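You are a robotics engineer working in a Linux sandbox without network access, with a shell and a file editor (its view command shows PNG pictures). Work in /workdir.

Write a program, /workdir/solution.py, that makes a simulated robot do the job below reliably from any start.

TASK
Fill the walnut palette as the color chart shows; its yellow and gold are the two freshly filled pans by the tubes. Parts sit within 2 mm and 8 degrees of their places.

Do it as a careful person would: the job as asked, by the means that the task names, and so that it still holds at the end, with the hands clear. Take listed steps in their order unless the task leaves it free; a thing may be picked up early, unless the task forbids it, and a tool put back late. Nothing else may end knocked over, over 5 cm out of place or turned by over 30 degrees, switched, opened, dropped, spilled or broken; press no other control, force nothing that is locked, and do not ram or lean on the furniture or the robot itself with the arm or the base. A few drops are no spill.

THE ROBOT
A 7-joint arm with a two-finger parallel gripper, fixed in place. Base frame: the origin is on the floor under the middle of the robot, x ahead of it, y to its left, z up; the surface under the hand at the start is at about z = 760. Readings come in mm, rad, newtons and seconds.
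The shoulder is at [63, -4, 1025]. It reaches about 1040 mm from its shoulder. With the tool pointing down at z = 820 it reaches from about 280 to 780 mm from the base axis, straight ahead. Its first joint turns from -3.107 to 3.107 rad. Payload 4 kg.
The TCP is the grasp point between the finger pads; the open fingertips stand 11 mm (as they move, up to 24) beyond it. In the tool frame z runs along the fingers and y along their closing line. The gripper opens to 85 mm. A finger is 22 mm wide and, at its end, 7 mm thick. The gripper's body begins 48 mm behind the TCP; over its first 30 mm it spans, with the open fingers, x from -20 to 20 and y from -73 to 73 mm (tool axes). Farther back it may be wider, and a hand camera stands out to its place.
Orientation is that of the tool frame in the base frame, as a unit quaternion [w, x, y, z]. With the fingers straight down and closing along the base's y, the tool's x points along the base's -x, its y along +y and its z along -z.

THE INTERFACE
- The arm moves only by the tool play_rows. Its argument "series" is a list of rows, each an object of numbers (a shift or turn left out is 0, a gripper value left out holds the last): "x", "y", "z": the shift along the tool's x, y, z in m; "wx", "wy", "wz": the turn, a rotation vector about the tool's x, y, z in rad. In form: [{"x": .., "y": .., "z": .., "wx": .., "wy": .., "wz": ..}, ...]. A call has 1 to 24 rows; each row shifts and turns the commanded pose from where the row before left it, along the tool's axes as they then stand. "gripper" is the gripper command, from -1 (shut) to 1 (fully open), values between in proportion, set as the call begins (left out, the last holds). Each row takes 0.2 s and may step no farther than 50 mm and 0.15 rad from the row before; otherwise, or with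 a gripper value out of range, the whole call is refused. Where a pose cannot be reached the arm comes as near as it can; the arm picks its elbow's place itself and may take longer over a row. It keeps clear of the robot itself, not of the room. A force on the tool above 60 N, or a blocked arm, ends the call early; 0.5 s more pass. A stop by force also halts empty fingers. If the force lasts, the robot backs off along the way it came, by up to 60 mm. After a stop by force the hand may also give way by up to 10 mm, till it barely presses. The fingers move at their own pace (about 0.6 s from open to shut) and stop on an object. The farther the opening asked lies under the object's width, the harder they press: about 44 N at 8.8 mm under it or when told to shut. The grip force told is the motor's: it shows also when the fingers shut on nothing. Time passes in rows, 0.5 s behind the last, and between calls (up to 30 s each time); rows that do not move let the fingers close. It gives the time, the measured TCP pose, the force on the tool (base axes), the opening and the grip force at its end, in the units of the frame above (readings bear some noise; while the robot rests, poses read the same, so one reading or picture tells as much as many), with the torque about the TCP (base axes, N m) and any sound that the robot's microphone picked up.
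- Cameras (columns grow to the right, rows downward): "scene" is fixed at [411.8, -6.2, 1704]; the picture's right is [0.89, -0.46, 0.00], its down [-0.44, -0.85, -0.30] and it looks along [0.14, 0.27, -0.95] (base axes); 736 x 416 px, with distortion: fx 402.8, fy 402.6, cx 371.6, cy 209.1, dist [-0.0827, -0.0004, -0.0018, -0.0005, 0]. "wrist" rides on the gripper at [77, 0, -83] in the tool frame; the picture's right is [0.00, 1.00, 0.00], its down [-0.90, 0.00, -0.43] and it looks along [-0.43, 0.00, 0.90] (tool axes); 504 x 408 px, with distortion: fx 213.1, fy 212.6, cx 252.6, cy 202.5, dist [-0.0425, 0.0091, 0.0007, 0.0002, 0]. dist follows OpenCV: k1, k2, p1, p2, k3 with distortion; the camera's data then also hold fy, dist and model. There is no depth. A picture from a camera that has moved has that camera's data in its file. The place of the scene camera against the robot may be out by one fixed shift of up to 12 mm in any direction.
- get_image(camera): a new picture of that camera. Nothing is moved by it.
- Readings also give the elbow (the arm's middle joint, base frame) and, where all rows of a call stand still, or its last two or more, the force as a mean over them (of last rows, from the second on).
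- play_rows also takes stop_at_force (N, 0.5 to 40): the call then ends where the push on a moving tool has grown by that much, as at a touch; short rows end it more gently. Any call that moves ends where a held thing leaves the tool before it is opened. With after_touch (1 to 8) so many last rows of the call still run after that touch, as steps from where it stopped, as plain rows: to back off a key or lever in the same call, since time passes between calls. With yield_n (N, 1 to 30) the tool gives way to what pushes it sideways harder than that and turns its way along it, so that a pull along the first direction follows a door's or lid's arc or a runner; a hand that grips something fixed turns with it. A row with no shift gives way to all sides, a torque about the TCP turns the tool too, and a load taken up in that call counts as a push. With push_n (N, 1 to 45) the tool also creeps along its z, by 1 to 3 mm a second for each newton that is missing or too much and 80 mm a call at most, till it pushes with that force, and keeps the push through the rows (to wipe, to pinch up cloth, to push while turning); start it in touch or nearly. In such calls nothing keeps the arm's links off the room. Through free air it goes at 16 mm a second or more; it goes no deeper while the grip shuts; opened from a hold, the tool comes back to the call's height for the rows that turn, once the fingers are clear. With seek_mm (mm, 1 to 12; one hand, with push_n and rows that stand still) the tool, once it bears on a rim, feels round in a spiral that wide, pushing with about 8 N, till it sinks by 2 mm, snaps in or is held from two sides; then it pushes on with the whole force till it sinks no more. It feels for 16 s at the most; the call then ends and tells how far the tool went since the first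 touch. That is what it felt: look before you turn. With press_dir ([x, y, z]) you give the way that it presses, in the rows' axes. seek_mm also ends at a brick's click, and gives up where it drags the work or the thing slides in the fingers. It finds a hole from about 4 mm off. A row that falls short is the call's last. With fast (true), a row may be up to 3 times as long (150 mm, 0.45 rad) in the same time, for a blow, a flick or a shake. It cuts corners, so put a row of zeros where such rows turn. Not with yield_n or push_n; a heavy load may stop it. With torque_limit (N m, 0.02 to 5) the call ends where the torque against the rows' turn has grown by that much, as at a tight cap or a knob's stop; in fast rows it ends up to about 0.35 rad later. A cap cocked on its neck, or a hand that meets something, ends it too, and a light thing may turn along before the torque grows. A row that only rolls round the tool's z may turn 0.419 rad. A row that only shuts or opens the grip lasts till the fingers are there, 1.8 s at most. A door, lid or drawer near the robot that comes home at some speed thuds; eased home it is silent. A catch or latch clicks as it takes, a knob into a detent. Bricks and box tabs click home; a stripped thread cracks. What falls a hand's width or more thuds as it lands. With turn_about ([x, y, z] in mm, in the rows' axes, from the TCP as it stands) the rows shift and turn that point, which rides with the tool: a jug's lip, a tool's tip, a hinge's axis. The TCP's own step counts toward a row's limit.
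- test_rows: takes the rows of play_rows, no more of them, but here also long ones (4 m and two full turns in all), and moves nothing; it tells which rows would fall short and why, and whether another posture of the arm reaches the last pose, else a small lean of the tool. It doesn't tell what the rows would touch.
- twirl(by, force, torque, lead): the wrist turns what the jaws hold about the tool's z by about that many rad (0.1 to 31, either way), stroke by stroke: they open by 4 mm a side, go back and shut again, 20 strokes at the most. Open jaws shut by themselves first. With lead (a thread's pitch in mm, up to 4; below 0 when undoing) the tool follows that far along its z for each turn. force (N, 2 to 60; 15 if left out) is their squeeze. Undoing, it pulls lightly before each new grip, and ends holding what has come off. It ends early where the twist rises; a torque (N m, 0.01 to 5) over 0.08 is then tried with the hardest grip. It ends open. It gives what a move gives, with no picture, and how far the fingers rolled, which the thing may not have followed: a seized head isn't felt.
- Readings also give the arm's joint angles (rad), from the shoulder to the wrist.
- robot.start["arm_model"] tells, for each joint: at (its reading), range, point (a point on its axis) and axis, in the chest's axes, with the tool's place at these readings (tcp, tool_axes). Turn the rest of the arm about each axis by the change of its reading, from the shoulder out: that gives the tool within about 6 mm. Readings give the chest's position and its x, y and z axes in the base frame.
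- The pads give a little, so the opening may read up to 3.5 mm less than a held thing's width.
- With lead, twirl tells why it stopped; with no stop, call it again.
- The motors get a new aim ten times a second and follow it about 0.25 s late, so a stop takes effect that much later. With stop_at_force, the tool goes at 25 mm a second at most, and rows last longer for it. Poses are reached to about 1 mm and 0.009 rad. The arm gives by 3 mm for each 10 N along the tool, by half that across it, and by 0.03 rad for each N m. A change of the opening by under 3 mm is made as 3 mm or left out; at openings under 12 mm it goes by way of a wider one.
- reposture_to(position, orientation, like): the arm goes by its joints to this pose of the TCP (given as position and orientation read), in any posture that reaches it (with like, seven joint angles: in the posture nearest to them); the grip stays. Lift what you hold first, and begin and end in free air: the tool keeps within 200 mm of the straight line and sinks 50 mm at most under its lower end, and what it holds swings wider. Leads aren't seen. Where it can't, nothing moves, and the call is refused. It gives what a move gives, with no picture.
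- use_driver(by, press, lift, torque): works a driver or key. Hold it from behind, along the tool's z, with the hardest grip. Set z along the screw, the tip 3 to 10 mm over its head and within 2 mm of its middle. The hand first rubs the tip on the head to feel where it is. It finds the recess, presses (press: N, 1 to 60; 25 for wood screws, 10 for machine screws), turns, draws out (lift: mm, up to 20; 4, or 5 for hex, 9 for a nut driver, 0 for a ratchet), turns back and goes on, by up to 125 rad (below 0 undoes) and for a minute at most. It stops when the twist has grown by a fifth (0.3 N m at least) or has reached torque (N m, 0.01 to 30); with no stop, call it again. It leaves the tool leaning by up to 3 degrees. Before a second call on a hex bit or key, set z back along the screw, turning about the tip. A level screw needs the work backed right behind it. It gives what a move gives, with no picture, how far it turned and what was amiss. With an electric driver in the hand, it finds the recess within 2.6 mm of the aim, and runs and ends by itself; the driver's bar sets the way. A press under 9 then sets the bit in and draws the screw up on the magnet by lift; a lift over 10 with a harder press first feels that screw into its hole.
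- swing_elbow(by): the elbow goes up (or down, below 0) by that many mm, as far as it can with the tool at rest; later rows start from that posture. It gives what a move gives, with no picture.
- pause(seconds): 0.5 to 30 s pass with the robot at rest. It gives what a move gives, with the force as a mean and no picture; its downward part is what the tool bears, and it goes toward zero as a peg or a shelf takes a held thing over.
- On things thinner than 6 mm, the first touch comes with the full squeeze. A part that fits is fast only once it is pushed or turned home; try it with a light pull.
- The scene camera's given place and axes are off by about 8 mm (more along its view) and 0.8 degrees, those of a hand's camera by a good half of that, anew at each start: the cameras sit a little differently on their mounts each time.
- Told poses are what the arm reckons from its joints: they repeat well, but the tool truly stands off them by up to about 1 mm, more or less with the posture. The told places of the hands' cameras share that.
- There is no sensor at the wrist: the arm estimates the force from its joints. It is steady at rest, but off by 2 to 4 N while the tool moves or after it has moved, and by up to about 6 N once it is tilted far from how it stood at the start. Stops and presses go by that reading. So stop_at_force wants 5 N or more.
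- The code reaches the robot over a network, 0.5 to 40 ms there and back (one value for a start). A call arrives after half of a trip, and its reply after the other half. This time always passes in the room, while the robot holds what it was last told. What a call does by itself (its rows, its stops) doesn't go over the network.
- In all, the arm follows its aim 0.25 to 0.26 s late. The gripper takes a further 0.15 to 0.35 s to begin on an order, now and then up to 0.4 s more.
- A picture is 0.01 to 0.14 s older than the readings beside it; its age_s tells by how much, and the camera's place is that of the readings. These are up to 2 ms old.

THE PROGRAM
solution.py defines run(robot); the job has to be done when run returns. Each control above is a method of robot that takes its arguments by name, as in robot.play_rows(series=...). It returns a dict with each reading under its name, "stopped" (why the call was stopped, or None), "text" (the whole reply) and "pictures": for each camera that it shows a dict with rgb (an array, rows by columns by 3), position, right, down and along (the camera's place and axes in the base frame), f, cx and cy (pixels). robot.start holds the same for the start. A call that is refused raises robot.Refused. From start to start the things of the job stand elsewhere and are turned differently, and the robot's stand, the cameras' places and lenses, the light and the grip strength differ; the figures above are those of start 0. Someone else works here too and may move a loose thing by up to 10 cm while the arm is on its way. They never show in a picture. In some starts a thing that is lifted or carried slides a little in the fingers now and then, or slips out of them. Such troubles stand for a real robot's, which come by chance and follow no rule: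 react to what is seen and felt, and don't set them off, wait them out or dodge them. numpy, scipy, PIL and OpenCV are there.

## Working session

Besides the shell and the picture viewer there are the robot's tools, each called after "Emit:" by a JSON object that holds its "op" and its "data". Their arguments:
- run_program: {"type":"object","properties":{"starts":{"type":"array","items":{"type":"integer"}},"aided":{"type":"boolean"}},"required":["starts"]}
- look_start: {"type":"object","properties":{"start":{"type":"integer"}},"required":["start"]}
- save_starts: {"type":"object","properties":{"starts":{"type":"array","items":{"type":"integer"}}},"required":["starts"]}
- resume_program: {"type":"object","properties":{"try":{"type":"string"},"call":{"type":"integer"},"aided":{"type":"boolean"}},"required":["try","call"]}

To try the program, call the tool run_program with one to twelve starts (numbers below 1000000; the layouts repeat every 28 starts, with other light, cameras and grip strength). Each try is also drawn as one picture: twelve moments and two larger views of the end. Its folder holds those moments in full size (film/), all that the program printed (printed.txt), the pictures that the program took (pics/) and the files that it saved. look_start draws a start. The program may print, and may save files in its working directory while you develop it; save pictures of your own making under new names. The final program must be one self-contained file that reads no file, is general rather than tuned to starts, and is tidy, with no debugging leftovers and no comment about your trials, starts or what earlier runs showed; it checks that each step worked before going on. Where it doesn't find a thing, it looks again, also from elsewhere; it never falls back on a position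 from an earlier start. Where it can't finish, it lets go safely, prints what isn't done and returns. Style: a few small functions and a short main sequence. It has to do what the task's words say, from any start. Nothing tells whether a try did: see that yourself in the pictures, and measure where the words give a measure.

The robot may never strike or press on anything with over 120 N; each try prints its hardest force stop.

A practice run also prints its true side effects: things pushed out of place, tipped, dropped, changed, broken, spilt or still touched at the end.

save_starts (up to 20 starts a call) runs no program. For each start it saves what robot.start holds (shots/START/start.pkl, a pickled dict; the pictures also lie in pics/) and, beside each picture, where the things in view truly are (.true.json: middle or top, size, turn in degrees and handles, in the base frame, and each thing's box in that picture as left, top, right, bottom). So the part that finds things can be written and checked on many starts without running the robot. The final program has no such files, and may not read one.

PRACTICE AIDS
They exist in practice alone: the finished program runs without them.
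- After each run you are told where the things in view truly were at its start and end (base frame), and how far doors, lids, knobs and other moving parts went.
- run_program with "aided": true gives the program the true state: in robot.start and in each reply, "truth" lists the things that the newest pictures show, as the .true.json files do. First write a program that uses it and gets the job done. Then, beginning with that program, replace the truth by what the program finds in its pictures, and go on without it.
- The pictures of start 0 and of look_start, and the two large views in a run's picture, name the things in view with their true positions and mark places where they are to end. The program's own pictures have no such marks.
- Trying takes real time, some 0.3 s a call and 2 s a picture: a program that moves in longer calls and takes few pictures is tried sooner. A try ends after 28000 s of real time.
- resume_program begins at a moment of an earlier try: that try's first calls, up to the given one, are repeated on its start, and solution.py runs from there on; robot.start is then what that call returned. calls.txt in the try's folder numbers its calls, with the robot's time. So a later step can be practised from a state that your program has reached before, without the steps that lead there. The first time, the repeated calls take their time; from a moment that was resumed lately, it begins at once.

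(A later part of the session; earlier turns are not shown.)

```bash
cd /workdir/dev; wc -l *.py *.sh; cat p1_base.py p2_palette.py
```

```text
   80 ba0.py
   23 cam.py
   38 dbg.py
   20 e1.py
   19 e2.py
   21 e3.py
   21 final.py
   24 lib.py
   36 mv.py
  326 p1_base.py
  251 p2_palette.py
  215 p3_parts.py
  506 p4_job.py
   54 p5_main.py
   26 t_brush.py
   22 t_drop.py
   12 t_job.py
   10 t_rep.py
   13 t_res.py
   31 t_survey.py
   24 t_top.py
   55 t_wet.py
   40 t_wet2.py
   42 t_wet3.py
    1 build.sh
    1 build_drop.sh
 1911 total
"""Fill the walnut watercolor palette as its color chart shows.

Lengths are in mm, poses are 4 x 4 matrices. A hand pose has the tool's axes
and its origin between the tips of the nearly shut fingers.
"""
from collections import namedtuple

import cv2
import numpy as np
from scipy.ndimage import gaussian_filter1d
from scipy.optimize import least_squares
from scipy.spatial.transform import Rotation

UP = np.array([0.0, 0.0, 1.0])

# The robot.
TIP = 23.7                        # fingertips beyond the TCP
WRIST = 333.0                     # wrist centre behind the fingertips
SHOULDER = np.array([60.0, 0.0, 1025.0])
WRIST_RANGE = (262.0, 726.0)      # usable distances from shoulder to wrist centre
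FULL_OPENING = 85.0
FINGER_WIDTH, FINGER_THICKNESS = 22.0, 7.0

# The desk and the palette. The palette's frame lies in the middle of its top,
# x to the chart's right and y to the chart's top.
NOMINAL_DESK = 760.0
MAT_THICKNESS = 6.0
PALETTE_SIZE = (245.2, 111.0, 16.0)
RECESS_DEPTH, BEVEL, POCKET_PLAY, PITCH = 5.0, 1.0, 1.2, 22.0
WELL_CENTRE, WELL_RADIUS = (93.5, 18.0), 19.7
GROOVE_CENTRE, GROOVE_SIZE = (-16.0, -40.8), (172.4, 10.6)

# The parts. A part's frame lies in the middle of its top, with the axes that
# the palette has once the part is in its place.
HALF, WHOLE, RIM = (16.0, 19.0, 10.0), (19.0, 30.0, 10.0), 1.2
DISH = (42.0, 42.0, 17.0)
BRUSH = (168.0, 9.0, 9.0)
HANDLE_END, FERRULE_END = 39.0, 60.5

# The chart, row by row from the left.
Pocket = namedtuple("Pocket", "centre size")
POCKETS = {
    name: Pocket((x + PITCH * k, y), size)
    for names, x, y, size in (
        ("yellow gold scarlet rose violet cobalt olive slate", -101.0, 38.0, HALF),
        ("lemon orange crimson prussian turquoise emerald chestnut black", -101.0, -2.2, WHOLE),
        ("buff mint", 83.8, -29.8, HALF))
    for k, name in enumerate(names.split())}

WET = ("yellow", "gold")

# The paints' colors, as a share of the white of the pan's rim.
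PAINTS = {
    "yellow": (1.01, 0.56, 0.06), "gold": (0.21, 0.10, 0.09), "scarlet": (0.88, 0.20, 0.19),
    "rose": (0.97, 0.54, 0.75), "violet": (0.45, 0.23, 0.62), "cobalt": (0.24, 0.49, 0.87),
    "olive": (0.56, 0.69, 0.22), "slate": (0.59, 0.63, 0.68), "lemon": (1.06, 0.99, 0.21),
    "orange": (1.02, 0.55, 0.23), "crimson": (0.79, 0.17, 0.22), "prussian": (0.20, 0.30, 0.70),
    "turquoise": (0.22, 0.71, 0.72), "emerald": (0.25, 0.56, 0.30), "chestnut": (0.63, 0.35, 0.23),
    "black": (0.18, 0.18, 0.19), "buff": (0.98, 0.90, 0.70), "mint": (0.44, 0.89, 0.81),
    "empty": (0.24, 0.23, 0.23)}


class Trouble(Exception):
    """A step did not work out."""


class Lost(Trouble):
    """A thing is not found."""


# ---------------------------------------------------------------- geometry

def pose(position=(0, 0, 0), turn=(0, 0, 0)):
    result = np.eye(4)
    result[:3, :3] = Rotation.from_rotvec(turn).as_matrix()
    result[:3, 3] = position
    return result


def shifted(frame, by):
    return pose(by) @ frame


def apply(frame, points):
    return np.asarray(points, float) @ frame[:3, :3].T + frame[:3, 3]


def inverse(frame):
    return np.linalg.inv(frame)


def apart(a, b):
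    """The level distance between two poses."""
    return np.linalg.norm(a[:2, 3] - b[:2, 3])


def turn_of(frame):
    return Rotation.from_matrix(frame[:3, :3]).as_rotvec()


def heading(frame):
    return np.arctan2(frame[1, 0], frame[0, 0])


def tilt(frame):
    return np.arccos(min(abs(frame[2, 2]), 1))


def wrap(angle, period=2 * np.pi):
    return (angle + period / 2) % period - period / 2


def unit(vectors):
    return vectors / np.maximum(np.linalg.norm(vectors, axis=-1, keepdims=True), 1e-9)


def turn_between(a, b):
    return unit(np.cross(a, b)) * np.arccos(np.clip(a @ b, -1, 1))


def azimuth(position):
    return np.arctan2(position[1] - SHOULDER[1], position[0] - SHOULDER[0])


def hand_pose(position, yaw, lean=(0, 0, 0)):
    """Fingers down but for the lean, with the camera's side toward yaw."""
    return pose(position, lean) @ pose(turn=yaw * UP) @ pose(turn=(np.pi, 0, 0))


def yaw_and_lean(hand):
    """The yaw is counted so that the last joint stays inside its range."""
    lean = turn_between(-UP, hand[:3, 2])
    outward = azimuth(hand[:3, 3])
    return outward + wrap(heading(pose(turn=-lean) @ hand) - outward), lean


def twist(hand):
    """How far the last joint stands from the middle of its range."""
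    return abs(yaw_and_lean(hand)[0] - azimuth(hand[:3, 3]))


def within_reach(hand):
    """The hand pose, leant about the fingertips just enough to be reached."""
    for _ in range(20):
        wrist = apply(hand, (0, 0, -WRIST)) - SHOULDER
        span = np.linalg.norm(wrist)
        excess = span - np.clip(span, *WRIST_RANGE)
        if abs(excess) < 0.1:
            break
        tips = hand[:3, 3]
        hand = pose(tips, unit(np.cross(wrist, UP)) * excess / WRIST) @ shifted(hand, -tips)
    return hand


def path(start, goal, step):
    """Reachable hand poses along the straight line, one for each row."""
    (yaw0, lean0), (yaw1, lean1) = yaw_and_lean(start), yaw_and_lean(goal)
    shift = goal[:3, 3] - start[:3, 3]
    turn = abs(yaw1 - yaw0) + np.linalg.norm(lean1 - lean0)
    count = int(max(np.linalg.norm(shift) / step, turn / 0.12)) + 1
    return [within_reach(hand_pose(start[:3, 3] + k * shift, yaw0 + k * (yaw1 - yaw0),
                                   lean0 + k * (lean1 - lean0)))
            for k in np.arange(1, count + 1) / count]


# ---------------------------------------------------------------- camera

NOMINAL_MOUNT = (pose((77.0, 0.0, -82.3 - TIP), (0, np.radians(-25.5), 0))
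                 @ pose(turn=np.pi / 2 * UP))


def told_camera(picture):
    axes = np.transpose([picture["right"], picture["down"], picture["along"]])
    return pose(picture["position"], Rotation.from_matrix(axes).as_rotvec())


class View:
    """A picture; one of the wrist camera comes with the arm that took it."""

    def __init__(self, picture, arm=None):
        self.rgb = picture["rgb"].astype(np.float32)
        self.focal = np.array([picture["f"], picture["fy"]])
        self.centre = np.array([picture["cx"], picture["cy"]])
        self.dist = np.array(picture["dist"], float)
        if arm:
            self.hand, self.camera, self.opening = arm.hand, arm.hand @ arm.mount, arm.opening
        else:
            self.hand, self.camera, self.opening = None, told_camera(picture), None

    def pixels(self, points, camera=None):
        local = apply(inverse(self.camera if camera is None else camera), points)
        flat = np.clip(local[..., :2] / np.maximum(local[..., 2:], 1.0), -2, 2)
        x, y = flat[..., 0], flat[..., 1]
        k1, k2, p1, p2, k3 = self.dist
        r2 = x * x + y * y
        gain = 1 + r2 * (k1 + r2 * (k2 + r2 * k3))
        bent = np.stack([x * gain + 2 * p1 * x * y + p2 * (r2 + 2 * x * x),
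                         y * gain + 2 * p2 * x * y + p1 * (r2 + 2 * y * y)], -1)
        return bent * self.focal + self.centre

    def on_plane(self, pixels, z):
        flat = ((np.asarray(pixels, float) - self.centre) / self.focal).reshape(-1, 1, 2)
        flat = cv2.undistortPoints(flat, np.eye(3), self.dist).reshape(-1, 2)
        rays = np.c_[flat, np.ones(len(flat))] @ self.camera[:3, :3].T
        eye = self.camera[:3, 3]
        return eye + rays * (z - eye[2]) / np.minimum(rays[:, 2:], -1e-3)

    def shows(self, pixels):
        """Which pixels lie in the picture and clear of the gripper."""
        height, width = self.rgb.shape[:2]
        inside = np.all((pixels > 1) & (pixels < (width - 2, height - 2)), axis=-1)
        if self.opening is None:
            return inside
        x, y = np.moveaxis((pixels - self.centre) / self.focal, -1, 0)
        between = (abs(x) < self.opening / 250 - 0.04) & (y < 0.55)
        return inside & ((y < 0.04 + self.opening / 1100) | between)

    def sample(self, pixels, image=None):
        grid = pixels.reshape(len(pixels), -1, 2).astype(np.float32)
        image = self.rgb if image is None else image
        values = cv2.remap(image, grid, None, cv2.INTER_CUBIC, borderMode=cv2.BORDER_REPLICATE)
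        return values.reshape(pixels.shape[:-1] + image.shape[2:])

    def top_view(self, frame, xs, ys):
        """The colors on a grid in the frame's plane, and which of them are seen."""
        x, y = np.meshgrid(xs, ys)
        pixels = self.pixels(apply(frame, np.stack([x, y, 0 * x], -1)))
        return self.sample(pixels), self.shows(pixels)


# ---------------------------------------------------------------- arm

class Arm:
    """Moves the hand and takes its pictures."""

    def __init__(self, robot):
        self.robot = robot
        self.reading = robot.start
        self.aim = self.hand
        self.mount = inverse(self.hand) @ told_camera(robot.start["pictures"]["wrist"])

    @property
    def hand(self):
        w, x, y, z = self.reading["orientation"]
        turn = Rotation.from_quat([x, y, z, w]).as_rotvec()
        return pose(self.reading["position"], turn) @ pose(TIP * UP)

    @property
    def opening(self):
        return self.reading["gripper_width"]

    def look(self):
        return View(self.robot.get_image(camera="wrist")["pictures"]["wrist"], self)

    def look_from_above(self):
        return View(self.robot.get_image(camera="scene")["pictures"]["scene"])

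    def rows_to(self, goal, step):
        rows = []
        for hand in path(self.aim, goal, step):
            change = pose(TIP * UP) @ inverse(self.aim) @ hand @ pose(-TIP * UP)
            parts = int(max(np.linalg.norm(change[:3, 3]) / 49,
                            np.linalg.norm(turn_of(change)) / 0.149)) + 1
            row = np.r_[change[:3, 3] / 1000, turn_of(change)] / parts
            rows += [dict(zip(("x", "y", "z", "wx", "wy", "wz"), map(float, row)))] * parts
            self.aim = (self.aim @ np.linalg.matrix_power(
                pose(-TIP * UP) @ pose(row[:3] * 1000, row[3:]) @ pose(TIP * UP), parts))
        return rows

    def play(self, rows, **options):
        """Plays the rows and tells whether they ran out. The next rows mend what is missed."""
        for first in range(0, len(rows), 24):
            self.reading = self.robot.play_rows(series=rows[first:first + 24], **options)
            if self.reading["stopped"]:
                break
        stopped, miss = self.reading["stopped"], inverse(self.aim) @ self.hand
        self.aim[:3, 3] = self.hand[:3, 3]
        if (stopped and "stop_at_force" not in options) or np.linalg.norm(turn_of(miss)) > 0.02:
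            self.aim = self.hand
        return not stopped and np.linalg.norm(miss[:3, 3]) < 6

    def move(self, *goals, opening=None, step=40, exact=True):
        rows = [row for goal in goals for row in self.rows_to(goal, step)]
        options = {} if opening is None else {"gripper": 2 * opening / FULL_OPENING - 1}
        if not self.play(rows + [{"x": 0.0}], **options) and (exact or self.reading["stopped"]):
            raise Trouble(f"a move fell short ({self.reading['stopped'] or 'out of reach'})")

    def look_from(self, hand, opening=None):
        self.move(hand, opening=opening, exact=False)
        return self.look()

    def feel(self, goal, forces=(5, 9), step=1.5):
        """Moves slowly till it touches, heeding a light touch only if a firmer one confirms it.

        Tells how far above the goal the hand has stopped.
        """
        for force in forces:
            self.play(self.rows_to(goal, step), stop_at_force=force)
            short = self.hand[2, 3] - goal[2, 3]
            if short < 0.8:
                break
        return short

    def set_opening(self, opening):
        self.play([{"x": 0.0}] * 2, gripper=2 * opening / FULL_OPENING - 1)

    def take_posture(self):
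        """Brings the elbow up and the last joint to the middle of its range."""
        outward = azimuth(self.aim[:3, 3])
        tips = SHOULDER + 400 * np.array([np.cos(outward), np.sin(outward), 0])
        goal = hand_pose(tips, outward)
        x, y, z, w = Rotation.from_rotvec(turn_of(goal)).as_quat()
        try:
            self.reading = self.robot.reposture_to(
                position=list(tips + TIP * UP), orientation=[w, x, y, z],
                like=[outward, 0.3, 0.0, 1.5, 0.0, 1.35, 0.0])
        except self.robot.Refused:
            self.reading = self.robot.swing_elbow(by=300)
        self.aim = self.hand


def camera_over(position, yaw):
    """The upright hand pose that puts the camera at this position."""
    return hand_pose(position, yaw) @ pose(-NOMINAL_MOUNT[:3, 3])


# ---------------------------------------------------------------- fitting outlines

Outline = namedtuple("Outline", "points normals")
Edges = namedtuple("Edges", "points pixels across")
PROFILE_STEP = 0.15


def rectangle(centre, size, spacing, z=0.0):
    """Points along the sides of a rectangle, with their outward normals."""
    points, normals = [], []
    for axis in (0, 1):
        count = max(2, int(size[1 - axis] / spacing))
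        along = np.linspace(-0.5, 0.5, count + 2)[1:-1] * size[1 - axis]
        for side in (-1, 1):
            normal = side * np.eye(3)[axis]
            middle = np.r_[centre, z] + normal * size[axis] / 2
            points += [middle + t * np.eye(3)[1 - axis] for t in along]
            normals += [normal] * count
    return Outline(np.array(points), np.array(normals))


def circle(centre, radius, count, z=0.0):
    angles = np.arange(count) * 2 * np.pi / count
    normals = np.c_[np.cos(angles), np.sin(angles), np.zeros(count)]
    return Outline(np.r_[centre, z] + radius * normals, normals)


def joined(parts):
    return type(parts[0])(*map(np.concatenate, zip(*parts)))


def subset(part, keep):
    return type(part)(*(values[keep] for values in part))


def find_edges(view, camera, frame, outline, image, reach, ridge=False):
    """Looks across the outline for the steepest outward rise, or the brightest ridge."""
    across = np.arange(-reach - 2, reach + 2, PROFILE_STEP)
    tangents = np.cross(UP, outline.normals)
    grid = (outline.points[:, None, None] + outline.normals[:, None, None] * across[:, None, None]
            + tangents[:, None, None] * np.linspace(-1.6, 1.6, 5)[:, None])
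    pixels = view.pixels(apply(frame, grid), camera)
    profiles = view.sample(pixels, image).mean(axis=2)
    response = gaussian_filter1d(-profiles if ridge else profiles, 0.45 / PROFILE_STEP,
                                 order=1 + ridge, mode="nearest")
    best = np.where(abs(across) <= reach, response, -np.inf).argmax(axis=1)
    rows = np.arange(len(best))
    along = unit(pixels[rows, best, -1] - pixels[rows, best, 0])
    edges = Edges(outline.points, pixels[rows, best, 2], along[:, ::-1] * (1, -1))
    return subset(edges, view.shows(pixels).all(axis=(1, 2)))


def fit_outline(views, place, match, spread, reaches):
    """Finds the change, of about the given spread, that lays an outline on its edges.

    place(change, view) gives the poses of the camera and of the thing, and
    match(view, camera, frame, reach) the edges near the thing's outline.
    Also returns by how many pixels each edge is missed.
    """
    def misses(change):
        parts = []
        for view, edges in zip(views, found):
            camera, frame = place(change, view)
            gaps = view.pixels(apply(frame, edges.points), camera) - edges.pixels
            parts.append((gaps * edges.across).sum(axis=1))
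        return np.concatenate(parts)

    change, spread = np.zeros(len(spread)), np.array(spread, float)
    for reach in reaches:
        found = [match(view, *place(change, view), reach) for view in views]
        change = least_squares(lambda c: np.r_[misses(c) / max(0.35, reach / 3), c / spread],
                               change, loss="soft_l1", x_scale=spread, max_nfev=12).x
    return change, abs(misses(change))


def agreement(misses, limit=0.8):
    """The share of the edges that lie on the fitted outline."""
    return np.mean(misses < limit) if len(misses) else 0.0


def slid(frame, change):
    return frame @ pose((change[0], change[1], 0), change[2] * UP)


def beyond(points, size):
    """How far points lie outside a rectangle about the origin."""
    return (abs(points[..., :2]) - np.divide(size[:2], 2)).max(axis=-1)


def best_placing(view, middle, cell, cells, maps, weights):
    """Slides and turns a pattern over a level grid; gives its best score and its frame there.

    maps(rgb, seen) gives some features of the picture, and weights(points)
    for each of them what it counts at these points of the pattern.
    """
    grid = np.arange(-cells, cells + 1) * cell
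    features = [np.float32(feature) for feature in maps(*view.top_view(middle, grid, grid))]
    x, y = np.meshgrid(*[np.arange(-48, 49) * cell] * 2)
    best = (-np.inf, None)
    for yaw in np.radians(np.arange(0, 360, 3)):
        points = apply(pose(turn=-yaw * UP), np.stack([x, y, 0 * x], -1))
        score = sum(cv2.filter2D(feature, -1, weight)
                    for feature, weight in zip(features, weights(points)))
        row, column = np.unravel_index(score.argmax(), score.shape)
        if score.max() > best[0]:
            best = (score.max(), middle @ pose((grid[column], grid[row], 0), yaw * UP))
    return best


def mean_over(region):
    return region / region.sum()


def brownness(rgb):
    red, green, blue = np.moveaxis(rgb, -1, 0)
    return np.clip(((red - blue) / (red + green + blue + 20) - 0.08) / 0.1, 0, 1) * (red > green)


def tealness(rgb):
    red, green, blue = np.moveaxis(rgb, -1, 0)
    return np.clip(((np.minimum(green, blue) - red) / (red + green + 20) - 0.08) / 0.15, 0, 1)


def whiteness(rgb):
    return rgb.min(axis=-1)


# ---------------------------------------------------------------- the palette

BORDER = rectangle((0, 0), PALETTE_SIZE, 7, -BEVEL)
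RECESSES = {name: rectangle(pocket.centre, np.add(pocket.size, POCKET_PLAY), 8, -BEVEL)
            for name, pocket in POCKETS.items()}
RECESSES["dish"] = circle(WELL_CENTRE, WELL_RADIUS, 16, -BEVEL)
RECESSES["brush"] = rectangle(GROOVE_CENTRE, GROOVE_SIZE, 10, -BEVEL)


def palette_matcher(filled):
    """Matches the palette's border and, from near, its empty recesses and its pans' rims."""
    empty = [outline for name, outline in RECESSES.items() if name not in filled]
    rims = [rectangle(frame[:2, 3], np.subtract(POCKETS[name].size, RIM), 8, frame[2, 3])
            for name, frame in filled.items() if name in POCKETS and frame is not None]

    def match(view, camera, frame, reach):
        eye = apply(inverse(frame), camera[:3, 3])
        facing = ((eye - BORDER.points) * BORDER.normals).sum(axis=1) > -2
        foot = BORDER.points - np.outer(facing, (PALETTE_SIZE[2] - BEVEL) * UP)
        red, blue = view.rgb[..., 0].copy(), view.rgb[..., 2]
        if reach >= 3:
            return find_edges(view, camera, frame, Outline(foot, BORDER.normals), blue - red, reach)
        parts = [find_edges(view, camera, frame, subset(BORDER, ~facing), blue - red, reach)]
        if empty:
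            parts.append(find_edges(view, camera, frame, joined(empty), red, reach))
        if rims:
            parts.append(find_edges(view, camera, frame, joined(rims), whiteness(view.rgb),
                                    reach, ridge=True))
        return joined(parts)
    return match


def fit_palette(view, guess, filled, spread, reaches):
    """The palette's pose near the guess, and the share of its edges that agree."""
    def place(change, view):
        return view.camera, slid(guess, change) @ pose(change[3] * UP, (*change[4:], 0))

    change, misses = fit_outline([view], place, palette_matcher(filled),
                                 spread * np.array([1, 1, 0.01, 0.3, 0.002, 0.002]), reaches)
    return slid(guess, change), agreement(misses)


def spot_palette(view, z):
    """The likeliest place of a walnut board of the palette's size, either way round."""
    def maps(rgb, seen):
        return brownness(rgb) * seen, np.where(seen, brownness(rgb), 0.3)

    def weights(points):
        outside = beyond(points, PALETTE_SIZE)
        return mean_over(outside < 0), -2 * mean_over((outside > 4) & (outside < 20))

    return best_placing(view, pose((400, 0, z)), 4.0, 160, maps, weights)


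def row_yaw(palette):
    """The yaw along the palette's rows that twists the wrist least."""
    outward = azimuth(palette[:3, 3])
    return outward + wrap(heading(palette) - outward, np.pi)


def overviews(arm, z, near):
    """Pictures of the desk from high up, first near a given place if there is one."""
    spots = [] if near is None else [near[:2] + 50 * unit(near[:2] - SHOULDER[:2])]
    spots += [SHOULDER[:2] + 560 * np.array([np.cos(angle), np.sin(angle)])
              for angle in np.radians((35, 5, -25, 60))]
    if near is None:
        yield View(arm.robot.start["pictures"]["scene"])
    for spot in spots:
        yield arm.look_from(camera_over(np.r_[spot, z + 330], azimuth(spot)), FULL_OPENING)
        yield arm.look_from_above()


def find_palette(arm, z, filled, near=None):
    for overview in overviews(arm, z, near):
        score, guess = spot_palette(overview, z)
        if score < 0.45:
            continue
        for _ in range(2):
            view = arm.look_from(camera_over(apply(guess, (0, 0, 210)), row_yaw(guess))
                                 @ pose((60, 0, 0)), FULL_OPENING)
            _, guess = spot_palette(view, z)
            fits = [fit_palette(view, slid(guess, (0, 0, turn)), filled, 10, (12, 5, 2, 1.5))
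                    for turn in (0, np.pi)]
            palette, share = max(fits, key=lambda fit: fit[1])
            debug("palette", score, [f[1] for f in fits])
            if share > 0.7:
                return palette
    raise Trouble("the walnut palette is not to be seen")


def fit_mount(views, mount, palette):
    """Fits the camera's place on the hand and the palette's place to several views."""
    def place(change, view):
        return view.hand @ mount @ pose(change[3:6], change[6:]), slid(palette, change)

    change, misses = fit_outline(views, place, palette_matcher({}),
                                 [8, 8, 0.03] + [6] * 3 + [0.015] * 3, (14, 6, 2, 1.2, 1))
    debug("mount", np.round(change, 4), agreement(misses), np.median(misses))
    if agreement(misses) < 0.68:
        raise Trouble("the views of the palette disagree")
    return mount @ pose(change[3:6], change[6:]), slid(palette, change)


def calibrate(arm, palette):
    """Views the palette from opposite sides and feels its height; returns its pose."""
    along = row_yaw(palette)
    across = along - np.sign(along - azimuth(palette[:3, 3])) * np.pi / 2
    views = [arm.look_from(camera_over(apply(palette, (0, 0, 140)), yaw) @ pose((ahead, 0, 0)))
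             for yaw, ahead in ((along, 90), (along, -30), (across, 20),
                                (2 * across - along, 90), (2 * across - along, -30))]
    arm.mount, palette = fit_mount(views, arm.mount, palette)
    bare = hand_pose(apply(palette, (0, -27, 0)), 2 * across - along)
    arm.move(shifted(bare, 30 * UP), opening=4)
    arm.move(shifted(bare, 15 * UP))
    short = arm.feel(shifted(bare, -12 * UP), forces=(5, 5), step=2.0)
    rise = (short - 12) * UP
    arm.move(shifted(bare, rise + 30 * UP))
    debug("rise", rise)
    if short < 1.5:
        raise Trouble("the palette's top is not to be felt")
    arm.mount, palette = fit_mount(views, pose(-rise) @ arm.mount, shifted(palette, rise))
    return palette
```

```bash
cd /workdir/dev; cat p3_parts.py
```

```text
# ---------------------------------------------------------------- seeing the parts

# shade(rgb) is the image in which the outline shows, sharp to so many pixels. spread
# is how far a first guess may be off, grip the fingertips' place in the part and
# seat the part's place in the palette.
Part = namedtuple("Part", "size outline shade sharp spread grip seat")
Sighting = namedtuple("Sighting", "name frame doubt")
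MOST_DOUBT = 5.0


def seat(centre, size):
    return pose((*centre, size[2] - RECESS_DEPTH))


def handle_outline():
    """The sides of the brush's handle, its butt and its step to the ferrule."""
    butt, radius = -BRUSH[0] / 2, BRUSH[1] / 2
    sides = rectangle((-15, 0), (100, BRUSH[1]), 8, -radius)
    ends = Outline(np.array([(butt, 0, -radius), (HANDLE_END, 0, 0)] * 4),
                   np.array([(-1.0, 0, 0), (1.0, 0, 0)] * 4))
    return joined([subset(sides, sides.normals[:, 1] != 0), ends])


def darkness(rgb):
    return -whiteness(rgb)


# A wet pan is held high, so that it goes down to its pocket's floor with no jolt to the palette.
PARTS = {name: Part(size, rectangle((0, 0), np.subtract(size, RIM), 2.5), whiteness, 0.8,
                    (2, 2, 5, 0.4, 0.4, 0.15), (0, 0, -4.3 if name in WET else -6.0),
                    seat(centre, size))
         for name, (centre, size) in POCKETS.items()}
PARTS["brush"] = Part(BRUSH, handle_outline(), lambda rgb: np.minimum(rgb[..., 0] - rgb[..., 1], 0),
                      1.4, (4, 2, 5, 0.001, 0.05, 0.05), (-12, 0, -7.5), seat(GROOVE_CENTRE, BRUSH))
PARTS["dish"] = Part(DISH, circle((0, 0), DISH[0] / 2, 40), darkness, 1.0,
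                     (2, 2, 5, 0.3, 0.3, 0.001), (0, 0, -11.0), seat(WELL_CENTRE, DISH))
JOB = tuple(PARTS)

# A fallen pan shows as a white box. It lies with its paint toward its x, or down.
Fallen = namedtuple("Fallen", "pan posture")
PARTS.update({Fallen(pan, posture): Part(box, rectangle((0, 0), box, 2.5), darkness, 1.4,
                                         (2, 2, 5, 0.3, 0.3, 0.15), (0, 0, -depth), None)
              for pan in (HALF, WHOLE)
              for posture, box, depth in (("side", (pan[2], pan[1], pan[0]), 7),
                                          ("end", (pan[2], pan[0], pan[1]), 7),
                                          ("face", pan, 4.2))})
FALLEN = tuple(name for name in PARTS if name not in JOB)


def fit_part(views, name, guess, spread, reaches):
    """The part's frame near the guess, and by how much its edges are missed (1 is just a hit)."""
    part = PARTS[name]

    def place(change, view):
        return view.camera, guess @ pose(change[:3], change[3:])

    def match(view, camera, frame, reach):
        return find_edges(view, camera, frame, part.outline, part.shade(view.rgb), reach,
                          ridge=name in POCKETS)

    change, misses = fit_outline(views, place, match, spread, reaches)
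    return place(change, views[0])[1], misses / part.sharp


def misfit(misses):
    """From 0, where all edges are hit exactly, to 1, where none is hit."""
    return np.minimum(misses, 1).mean() if len(misses) else 1.0


def measure(views, name, guess):
    """The part's frame from several views; a half pan may be guessed a quarter turn off."""
    turns = (0, np.pi / 2) if PARTS[name].size == HALF else (0,)
    fits = [fit_part(views, name, slid(guess, (0, 0, turn)), PARTS[name].spread,
                     (5, 4, 2.5, 1.5, 1.5 * PARTS[name].sharp)) for turn in turns]
    frame, misses = min(fits, key=lambda fit: misfit(fit[1]))
    debug("measure", name, frame[:3, 3].round(1), np.degrees(tilt(frame)).round(1), round(agreement(misses, 1), 2), len(misses))
    if agreement(misses, 1) < 0.75:
        raise Trouble("its outline is not clear")
    return frame


def white_masks(view):
    """What is white, from bright to dim and then against its surroundings, at double size."""
    white = cv2.resize(whiteness(view.rgb), None, fx=2, fy=2, interpolation=cv2.INTER_CUBIC)
    white = cv2.GaussianBlur(white, (0, 0), 0.8)
    for level in np.geomspace(230, 25, 36):
        yield np.uint8(white > level)
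    for blur in (12, 5):
        around = cv2.GaussianBlur(white, (0, 0), blur)
        for factor in (1.3, 1.15, 1.05):
            yield np.uint8(white > factor * around + 2)


def white_shapes(view, ground):
    """Outlines of white at the height of a pan's rim: is it a hole, its frame, size and fill."""
    for mask in white_masks(view):
        contours, tree = cv2.findContours(mask, cv2.RETR_CCOMP, cv2.CHAIN_APPROX_SIMPLE)
        for k, contour in enumerate(contours):
            pixels = contour[:, 0] / 2 - 0.25
            if 150 < cv2.contourArea(contour) < 40000 and view.shows(pixels).all():
                z = ground(view, pixels.mean(axis=0)) + HALF[2]
                border = np.float32(view.on_plane(pixels, z)[:, :2])
                centre, size, angle = cv2.minAreaRect(border)
                frame = pose((*centre, z), np.radians(angle + 90 * (size[0] > size[1])) * UP)
                fill = cv2.contourArea(border) / np.prod(size)
                yield tree[0, k, 3] >= 0, frame, np.sort(size), fill


def rim_and_paint(view, frame, size):
    """Colors on lines across a patch's border, its rim's color, and its own against that."""
    border = rectangle((0, 0), size, 2)
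    across = border.points[:, None] + border.normals[:, None] * np.arange(-1, 3.6, 0.5)[:, None]
    colors = view.sample(view.pixels(apply(frame, across)))
    rim = np.median(colors[np.arange(len(colors)), whiteness(colors)[:, :6].argmax(axis=1)], axis=0)
    inside = view.top_view(frame, *np.outer(size - 4, np.linspace(-0.5, 0.5, 9)))[0]
    return colors, rim, inside / np.maximum(rim, 1)


def paint_doubts(view, frame, size):
    """For each paint, how unlike a pan of it this patch is; none if it has no white rim."""
    colors, rim, paint = rim_and_paint(view, frame, size)
    white = whiteness(colors)
    if (rim.min() < 0.65 * rim.max()
            or np.median(white[:, -1] / (white[:, :6].max(axis=1) + 1)) > 0.75):
        return {}
    color = np.median(paint[whiteness(paint) <= np.median(whiteness(paint))], axis=0)
    uneven = np.median(abs(paint - color).mean(axis=2))
    doubts = {}
    for name, wanted in PAINTS.items():
        gap = color - wanted
        inner = np.subtract((POCKETS[name].size if name in POCKETS else HALF)[:2], RIM)
        doubts[name] = np.linalg.norm(np.r_[(gap - gap.mean()) / (0.012 + 0.06 * np.ptp(wanted)),
                                            gap.mean() / 0.09, uneven / 0.07,
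                                            (size - inner) / (2.5, 1.8)])
    return doubts


def solids(view, frame, size, fill):
    """The dish and the fallen pans that a white patch, found at a rim's height, may be."""
    for name in ("dish",) if fill < np.pi / 4 + 0.06 else FALLEN:
        *face, height = PARTS[name].size
        top = view.on_plane(view.pixels(frame[:3, 3]), frame[2, 3] - HALF[2] + height)[0]
        seen = size * (view.camera[2, 3] - top[2]) / (view.camera[2, 3] - frame[2, 3])
        gap = abs(seen - face)
        foreshortened = gap.min() < 1.5 and (seen - face).max() < 1.5 and (seen / face).min() > 0.7
        if name == "dish" and gap.max() < 7:
            yield Sighting(name, pose(top), gap.sum())
        elif name != "dish" and (gap.max() < 2.5 or foreshortened):
            _, rim, inside = rim_and_paint(view, frame, size - 2)
            if rim.min() > 0.65 * rim.max() and np.median(whiteness(inside)) > 0.85:
                yield Sighting(name, pose(top, turn_of(frame)), MOST_DOUBT + gap.sum())


def paint_sightings(patches):
    """The paints that the patches may be. A grey one beside an empty pan may be empty, too."""
    empties = [frame for frame, doubts in patches if min(doubts, key=doubts.get) == "empty"]
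    for frame, doubts in patches:
        if all(apart(frame, empty) > 0 for empty in empties):
            for name, doubt in doubts.items():
                wary = 2 * (name == "slate" and any(apart(frame, empty) < 45 for empty in empties))
                if doubt < min(MOST_DOUBT - wary, min(doubts.values()) + 0.7):
                    yield Sighting(name, frame, doubt + wary)


def spot_parts(view, ground):
    """Sightings of the pans and the dish; ground(view, pixel) is the height they stand on."""
    sightings, patches = [], []
    for hole, frame, size, fill in white_shapes(view, ground):
        if hole and 7 < size[0] < 23 and 11 < size[1] < 36 and fill > 0.64:
            if all(apart(frame, other) > 5 for other, _ in patches):
                doubts = paint_doubts(view, frame, size)
                patches += [(frame, doubts)] if doubts else []
        elif not hole and fill > np.pi / 4 - 0.06:
            sightings += solids(view, frame, size, fill)
    return sightings + list(paint_sightings(patches))


def paint_toward_x(view, name, fallen, frame):
    """The frame of a fallen pan, turned by what the view shows of one of its broad faces."""
    if apply(inverse(frame), view.camera[:3, 3])[0] < 0:
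        frame = slid(frame, (0, 0, np.pi))
    if fallen.posture == "face":
        return frame
    thickness, length, height = PARTS[fallen].size
    face = frame @ pose((thickness / 2, 0, -height / 2), (0, np.pi / 2, 0))
    color = np.median(rim_and_paint(view, face, np.array([height, length]) - RIM)[2], axis=(0, 1))
    painted = np.linalg.norm(color - PAINTS[name]) < np.linalg.norm(color - 1)
    debug("face", color.round(2), painted)
    return frame if painted else slid(frame, (0, 0, np.pi))


def spot_brush(view, middle):
    """Sightings of the brush, by its narrow teal handle, plain ferrule and brown bristles."""
    def maps(rgb, seen):
        narrow = cv2.morphologyEx(tealness(rgb), cv2.MORPH_TOPHAT, np.ones((9, 9)))
        return narrow * seen, brownness(rgb) * seen, ~seen

    def weights(points):
        x, side = points[..., 0], abs(points[..., 1])
        handle, ferrule = (x > -80) & (x < HANDLE_END), (x > HANDLE_END) & (x < FERRULE_END)
        bristles = (x > FERRULE_END) & (x < 76)
        core, flank = side < 3, (side > 7) & (side < 11)
        plain = mean_over(ferrule & core)
        return (mean_over(handle & core) - 0.6 * mean_over(handle & flank) - 0.5 * plain,
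                0.5 * (mean_over(bristles & core) - 0.6 * mean_over(bristles & flank) - plain)
                - 0.3 * mean_over(handle & flank),
                -mean_over((ferrule | bristles) & core))

    score, frame = best_placing(view, middle, 2.0, 160, maps, weights)
    frame, misses = fit_part([view], "brush", shifted(frame, BRUSH[2] / 2 * UP),
                             (4, 3, 1e-3, 1e-3, 1e-3, 0.05), (5, 3, 2))
    debug("brush", score, frame[:3, 3].round(), np.degrees(heading(frame)), misfit(misses))
    return [Sighting("brush", frame, 2 - score + misfit(misses))] if score > 0.6 else []
```

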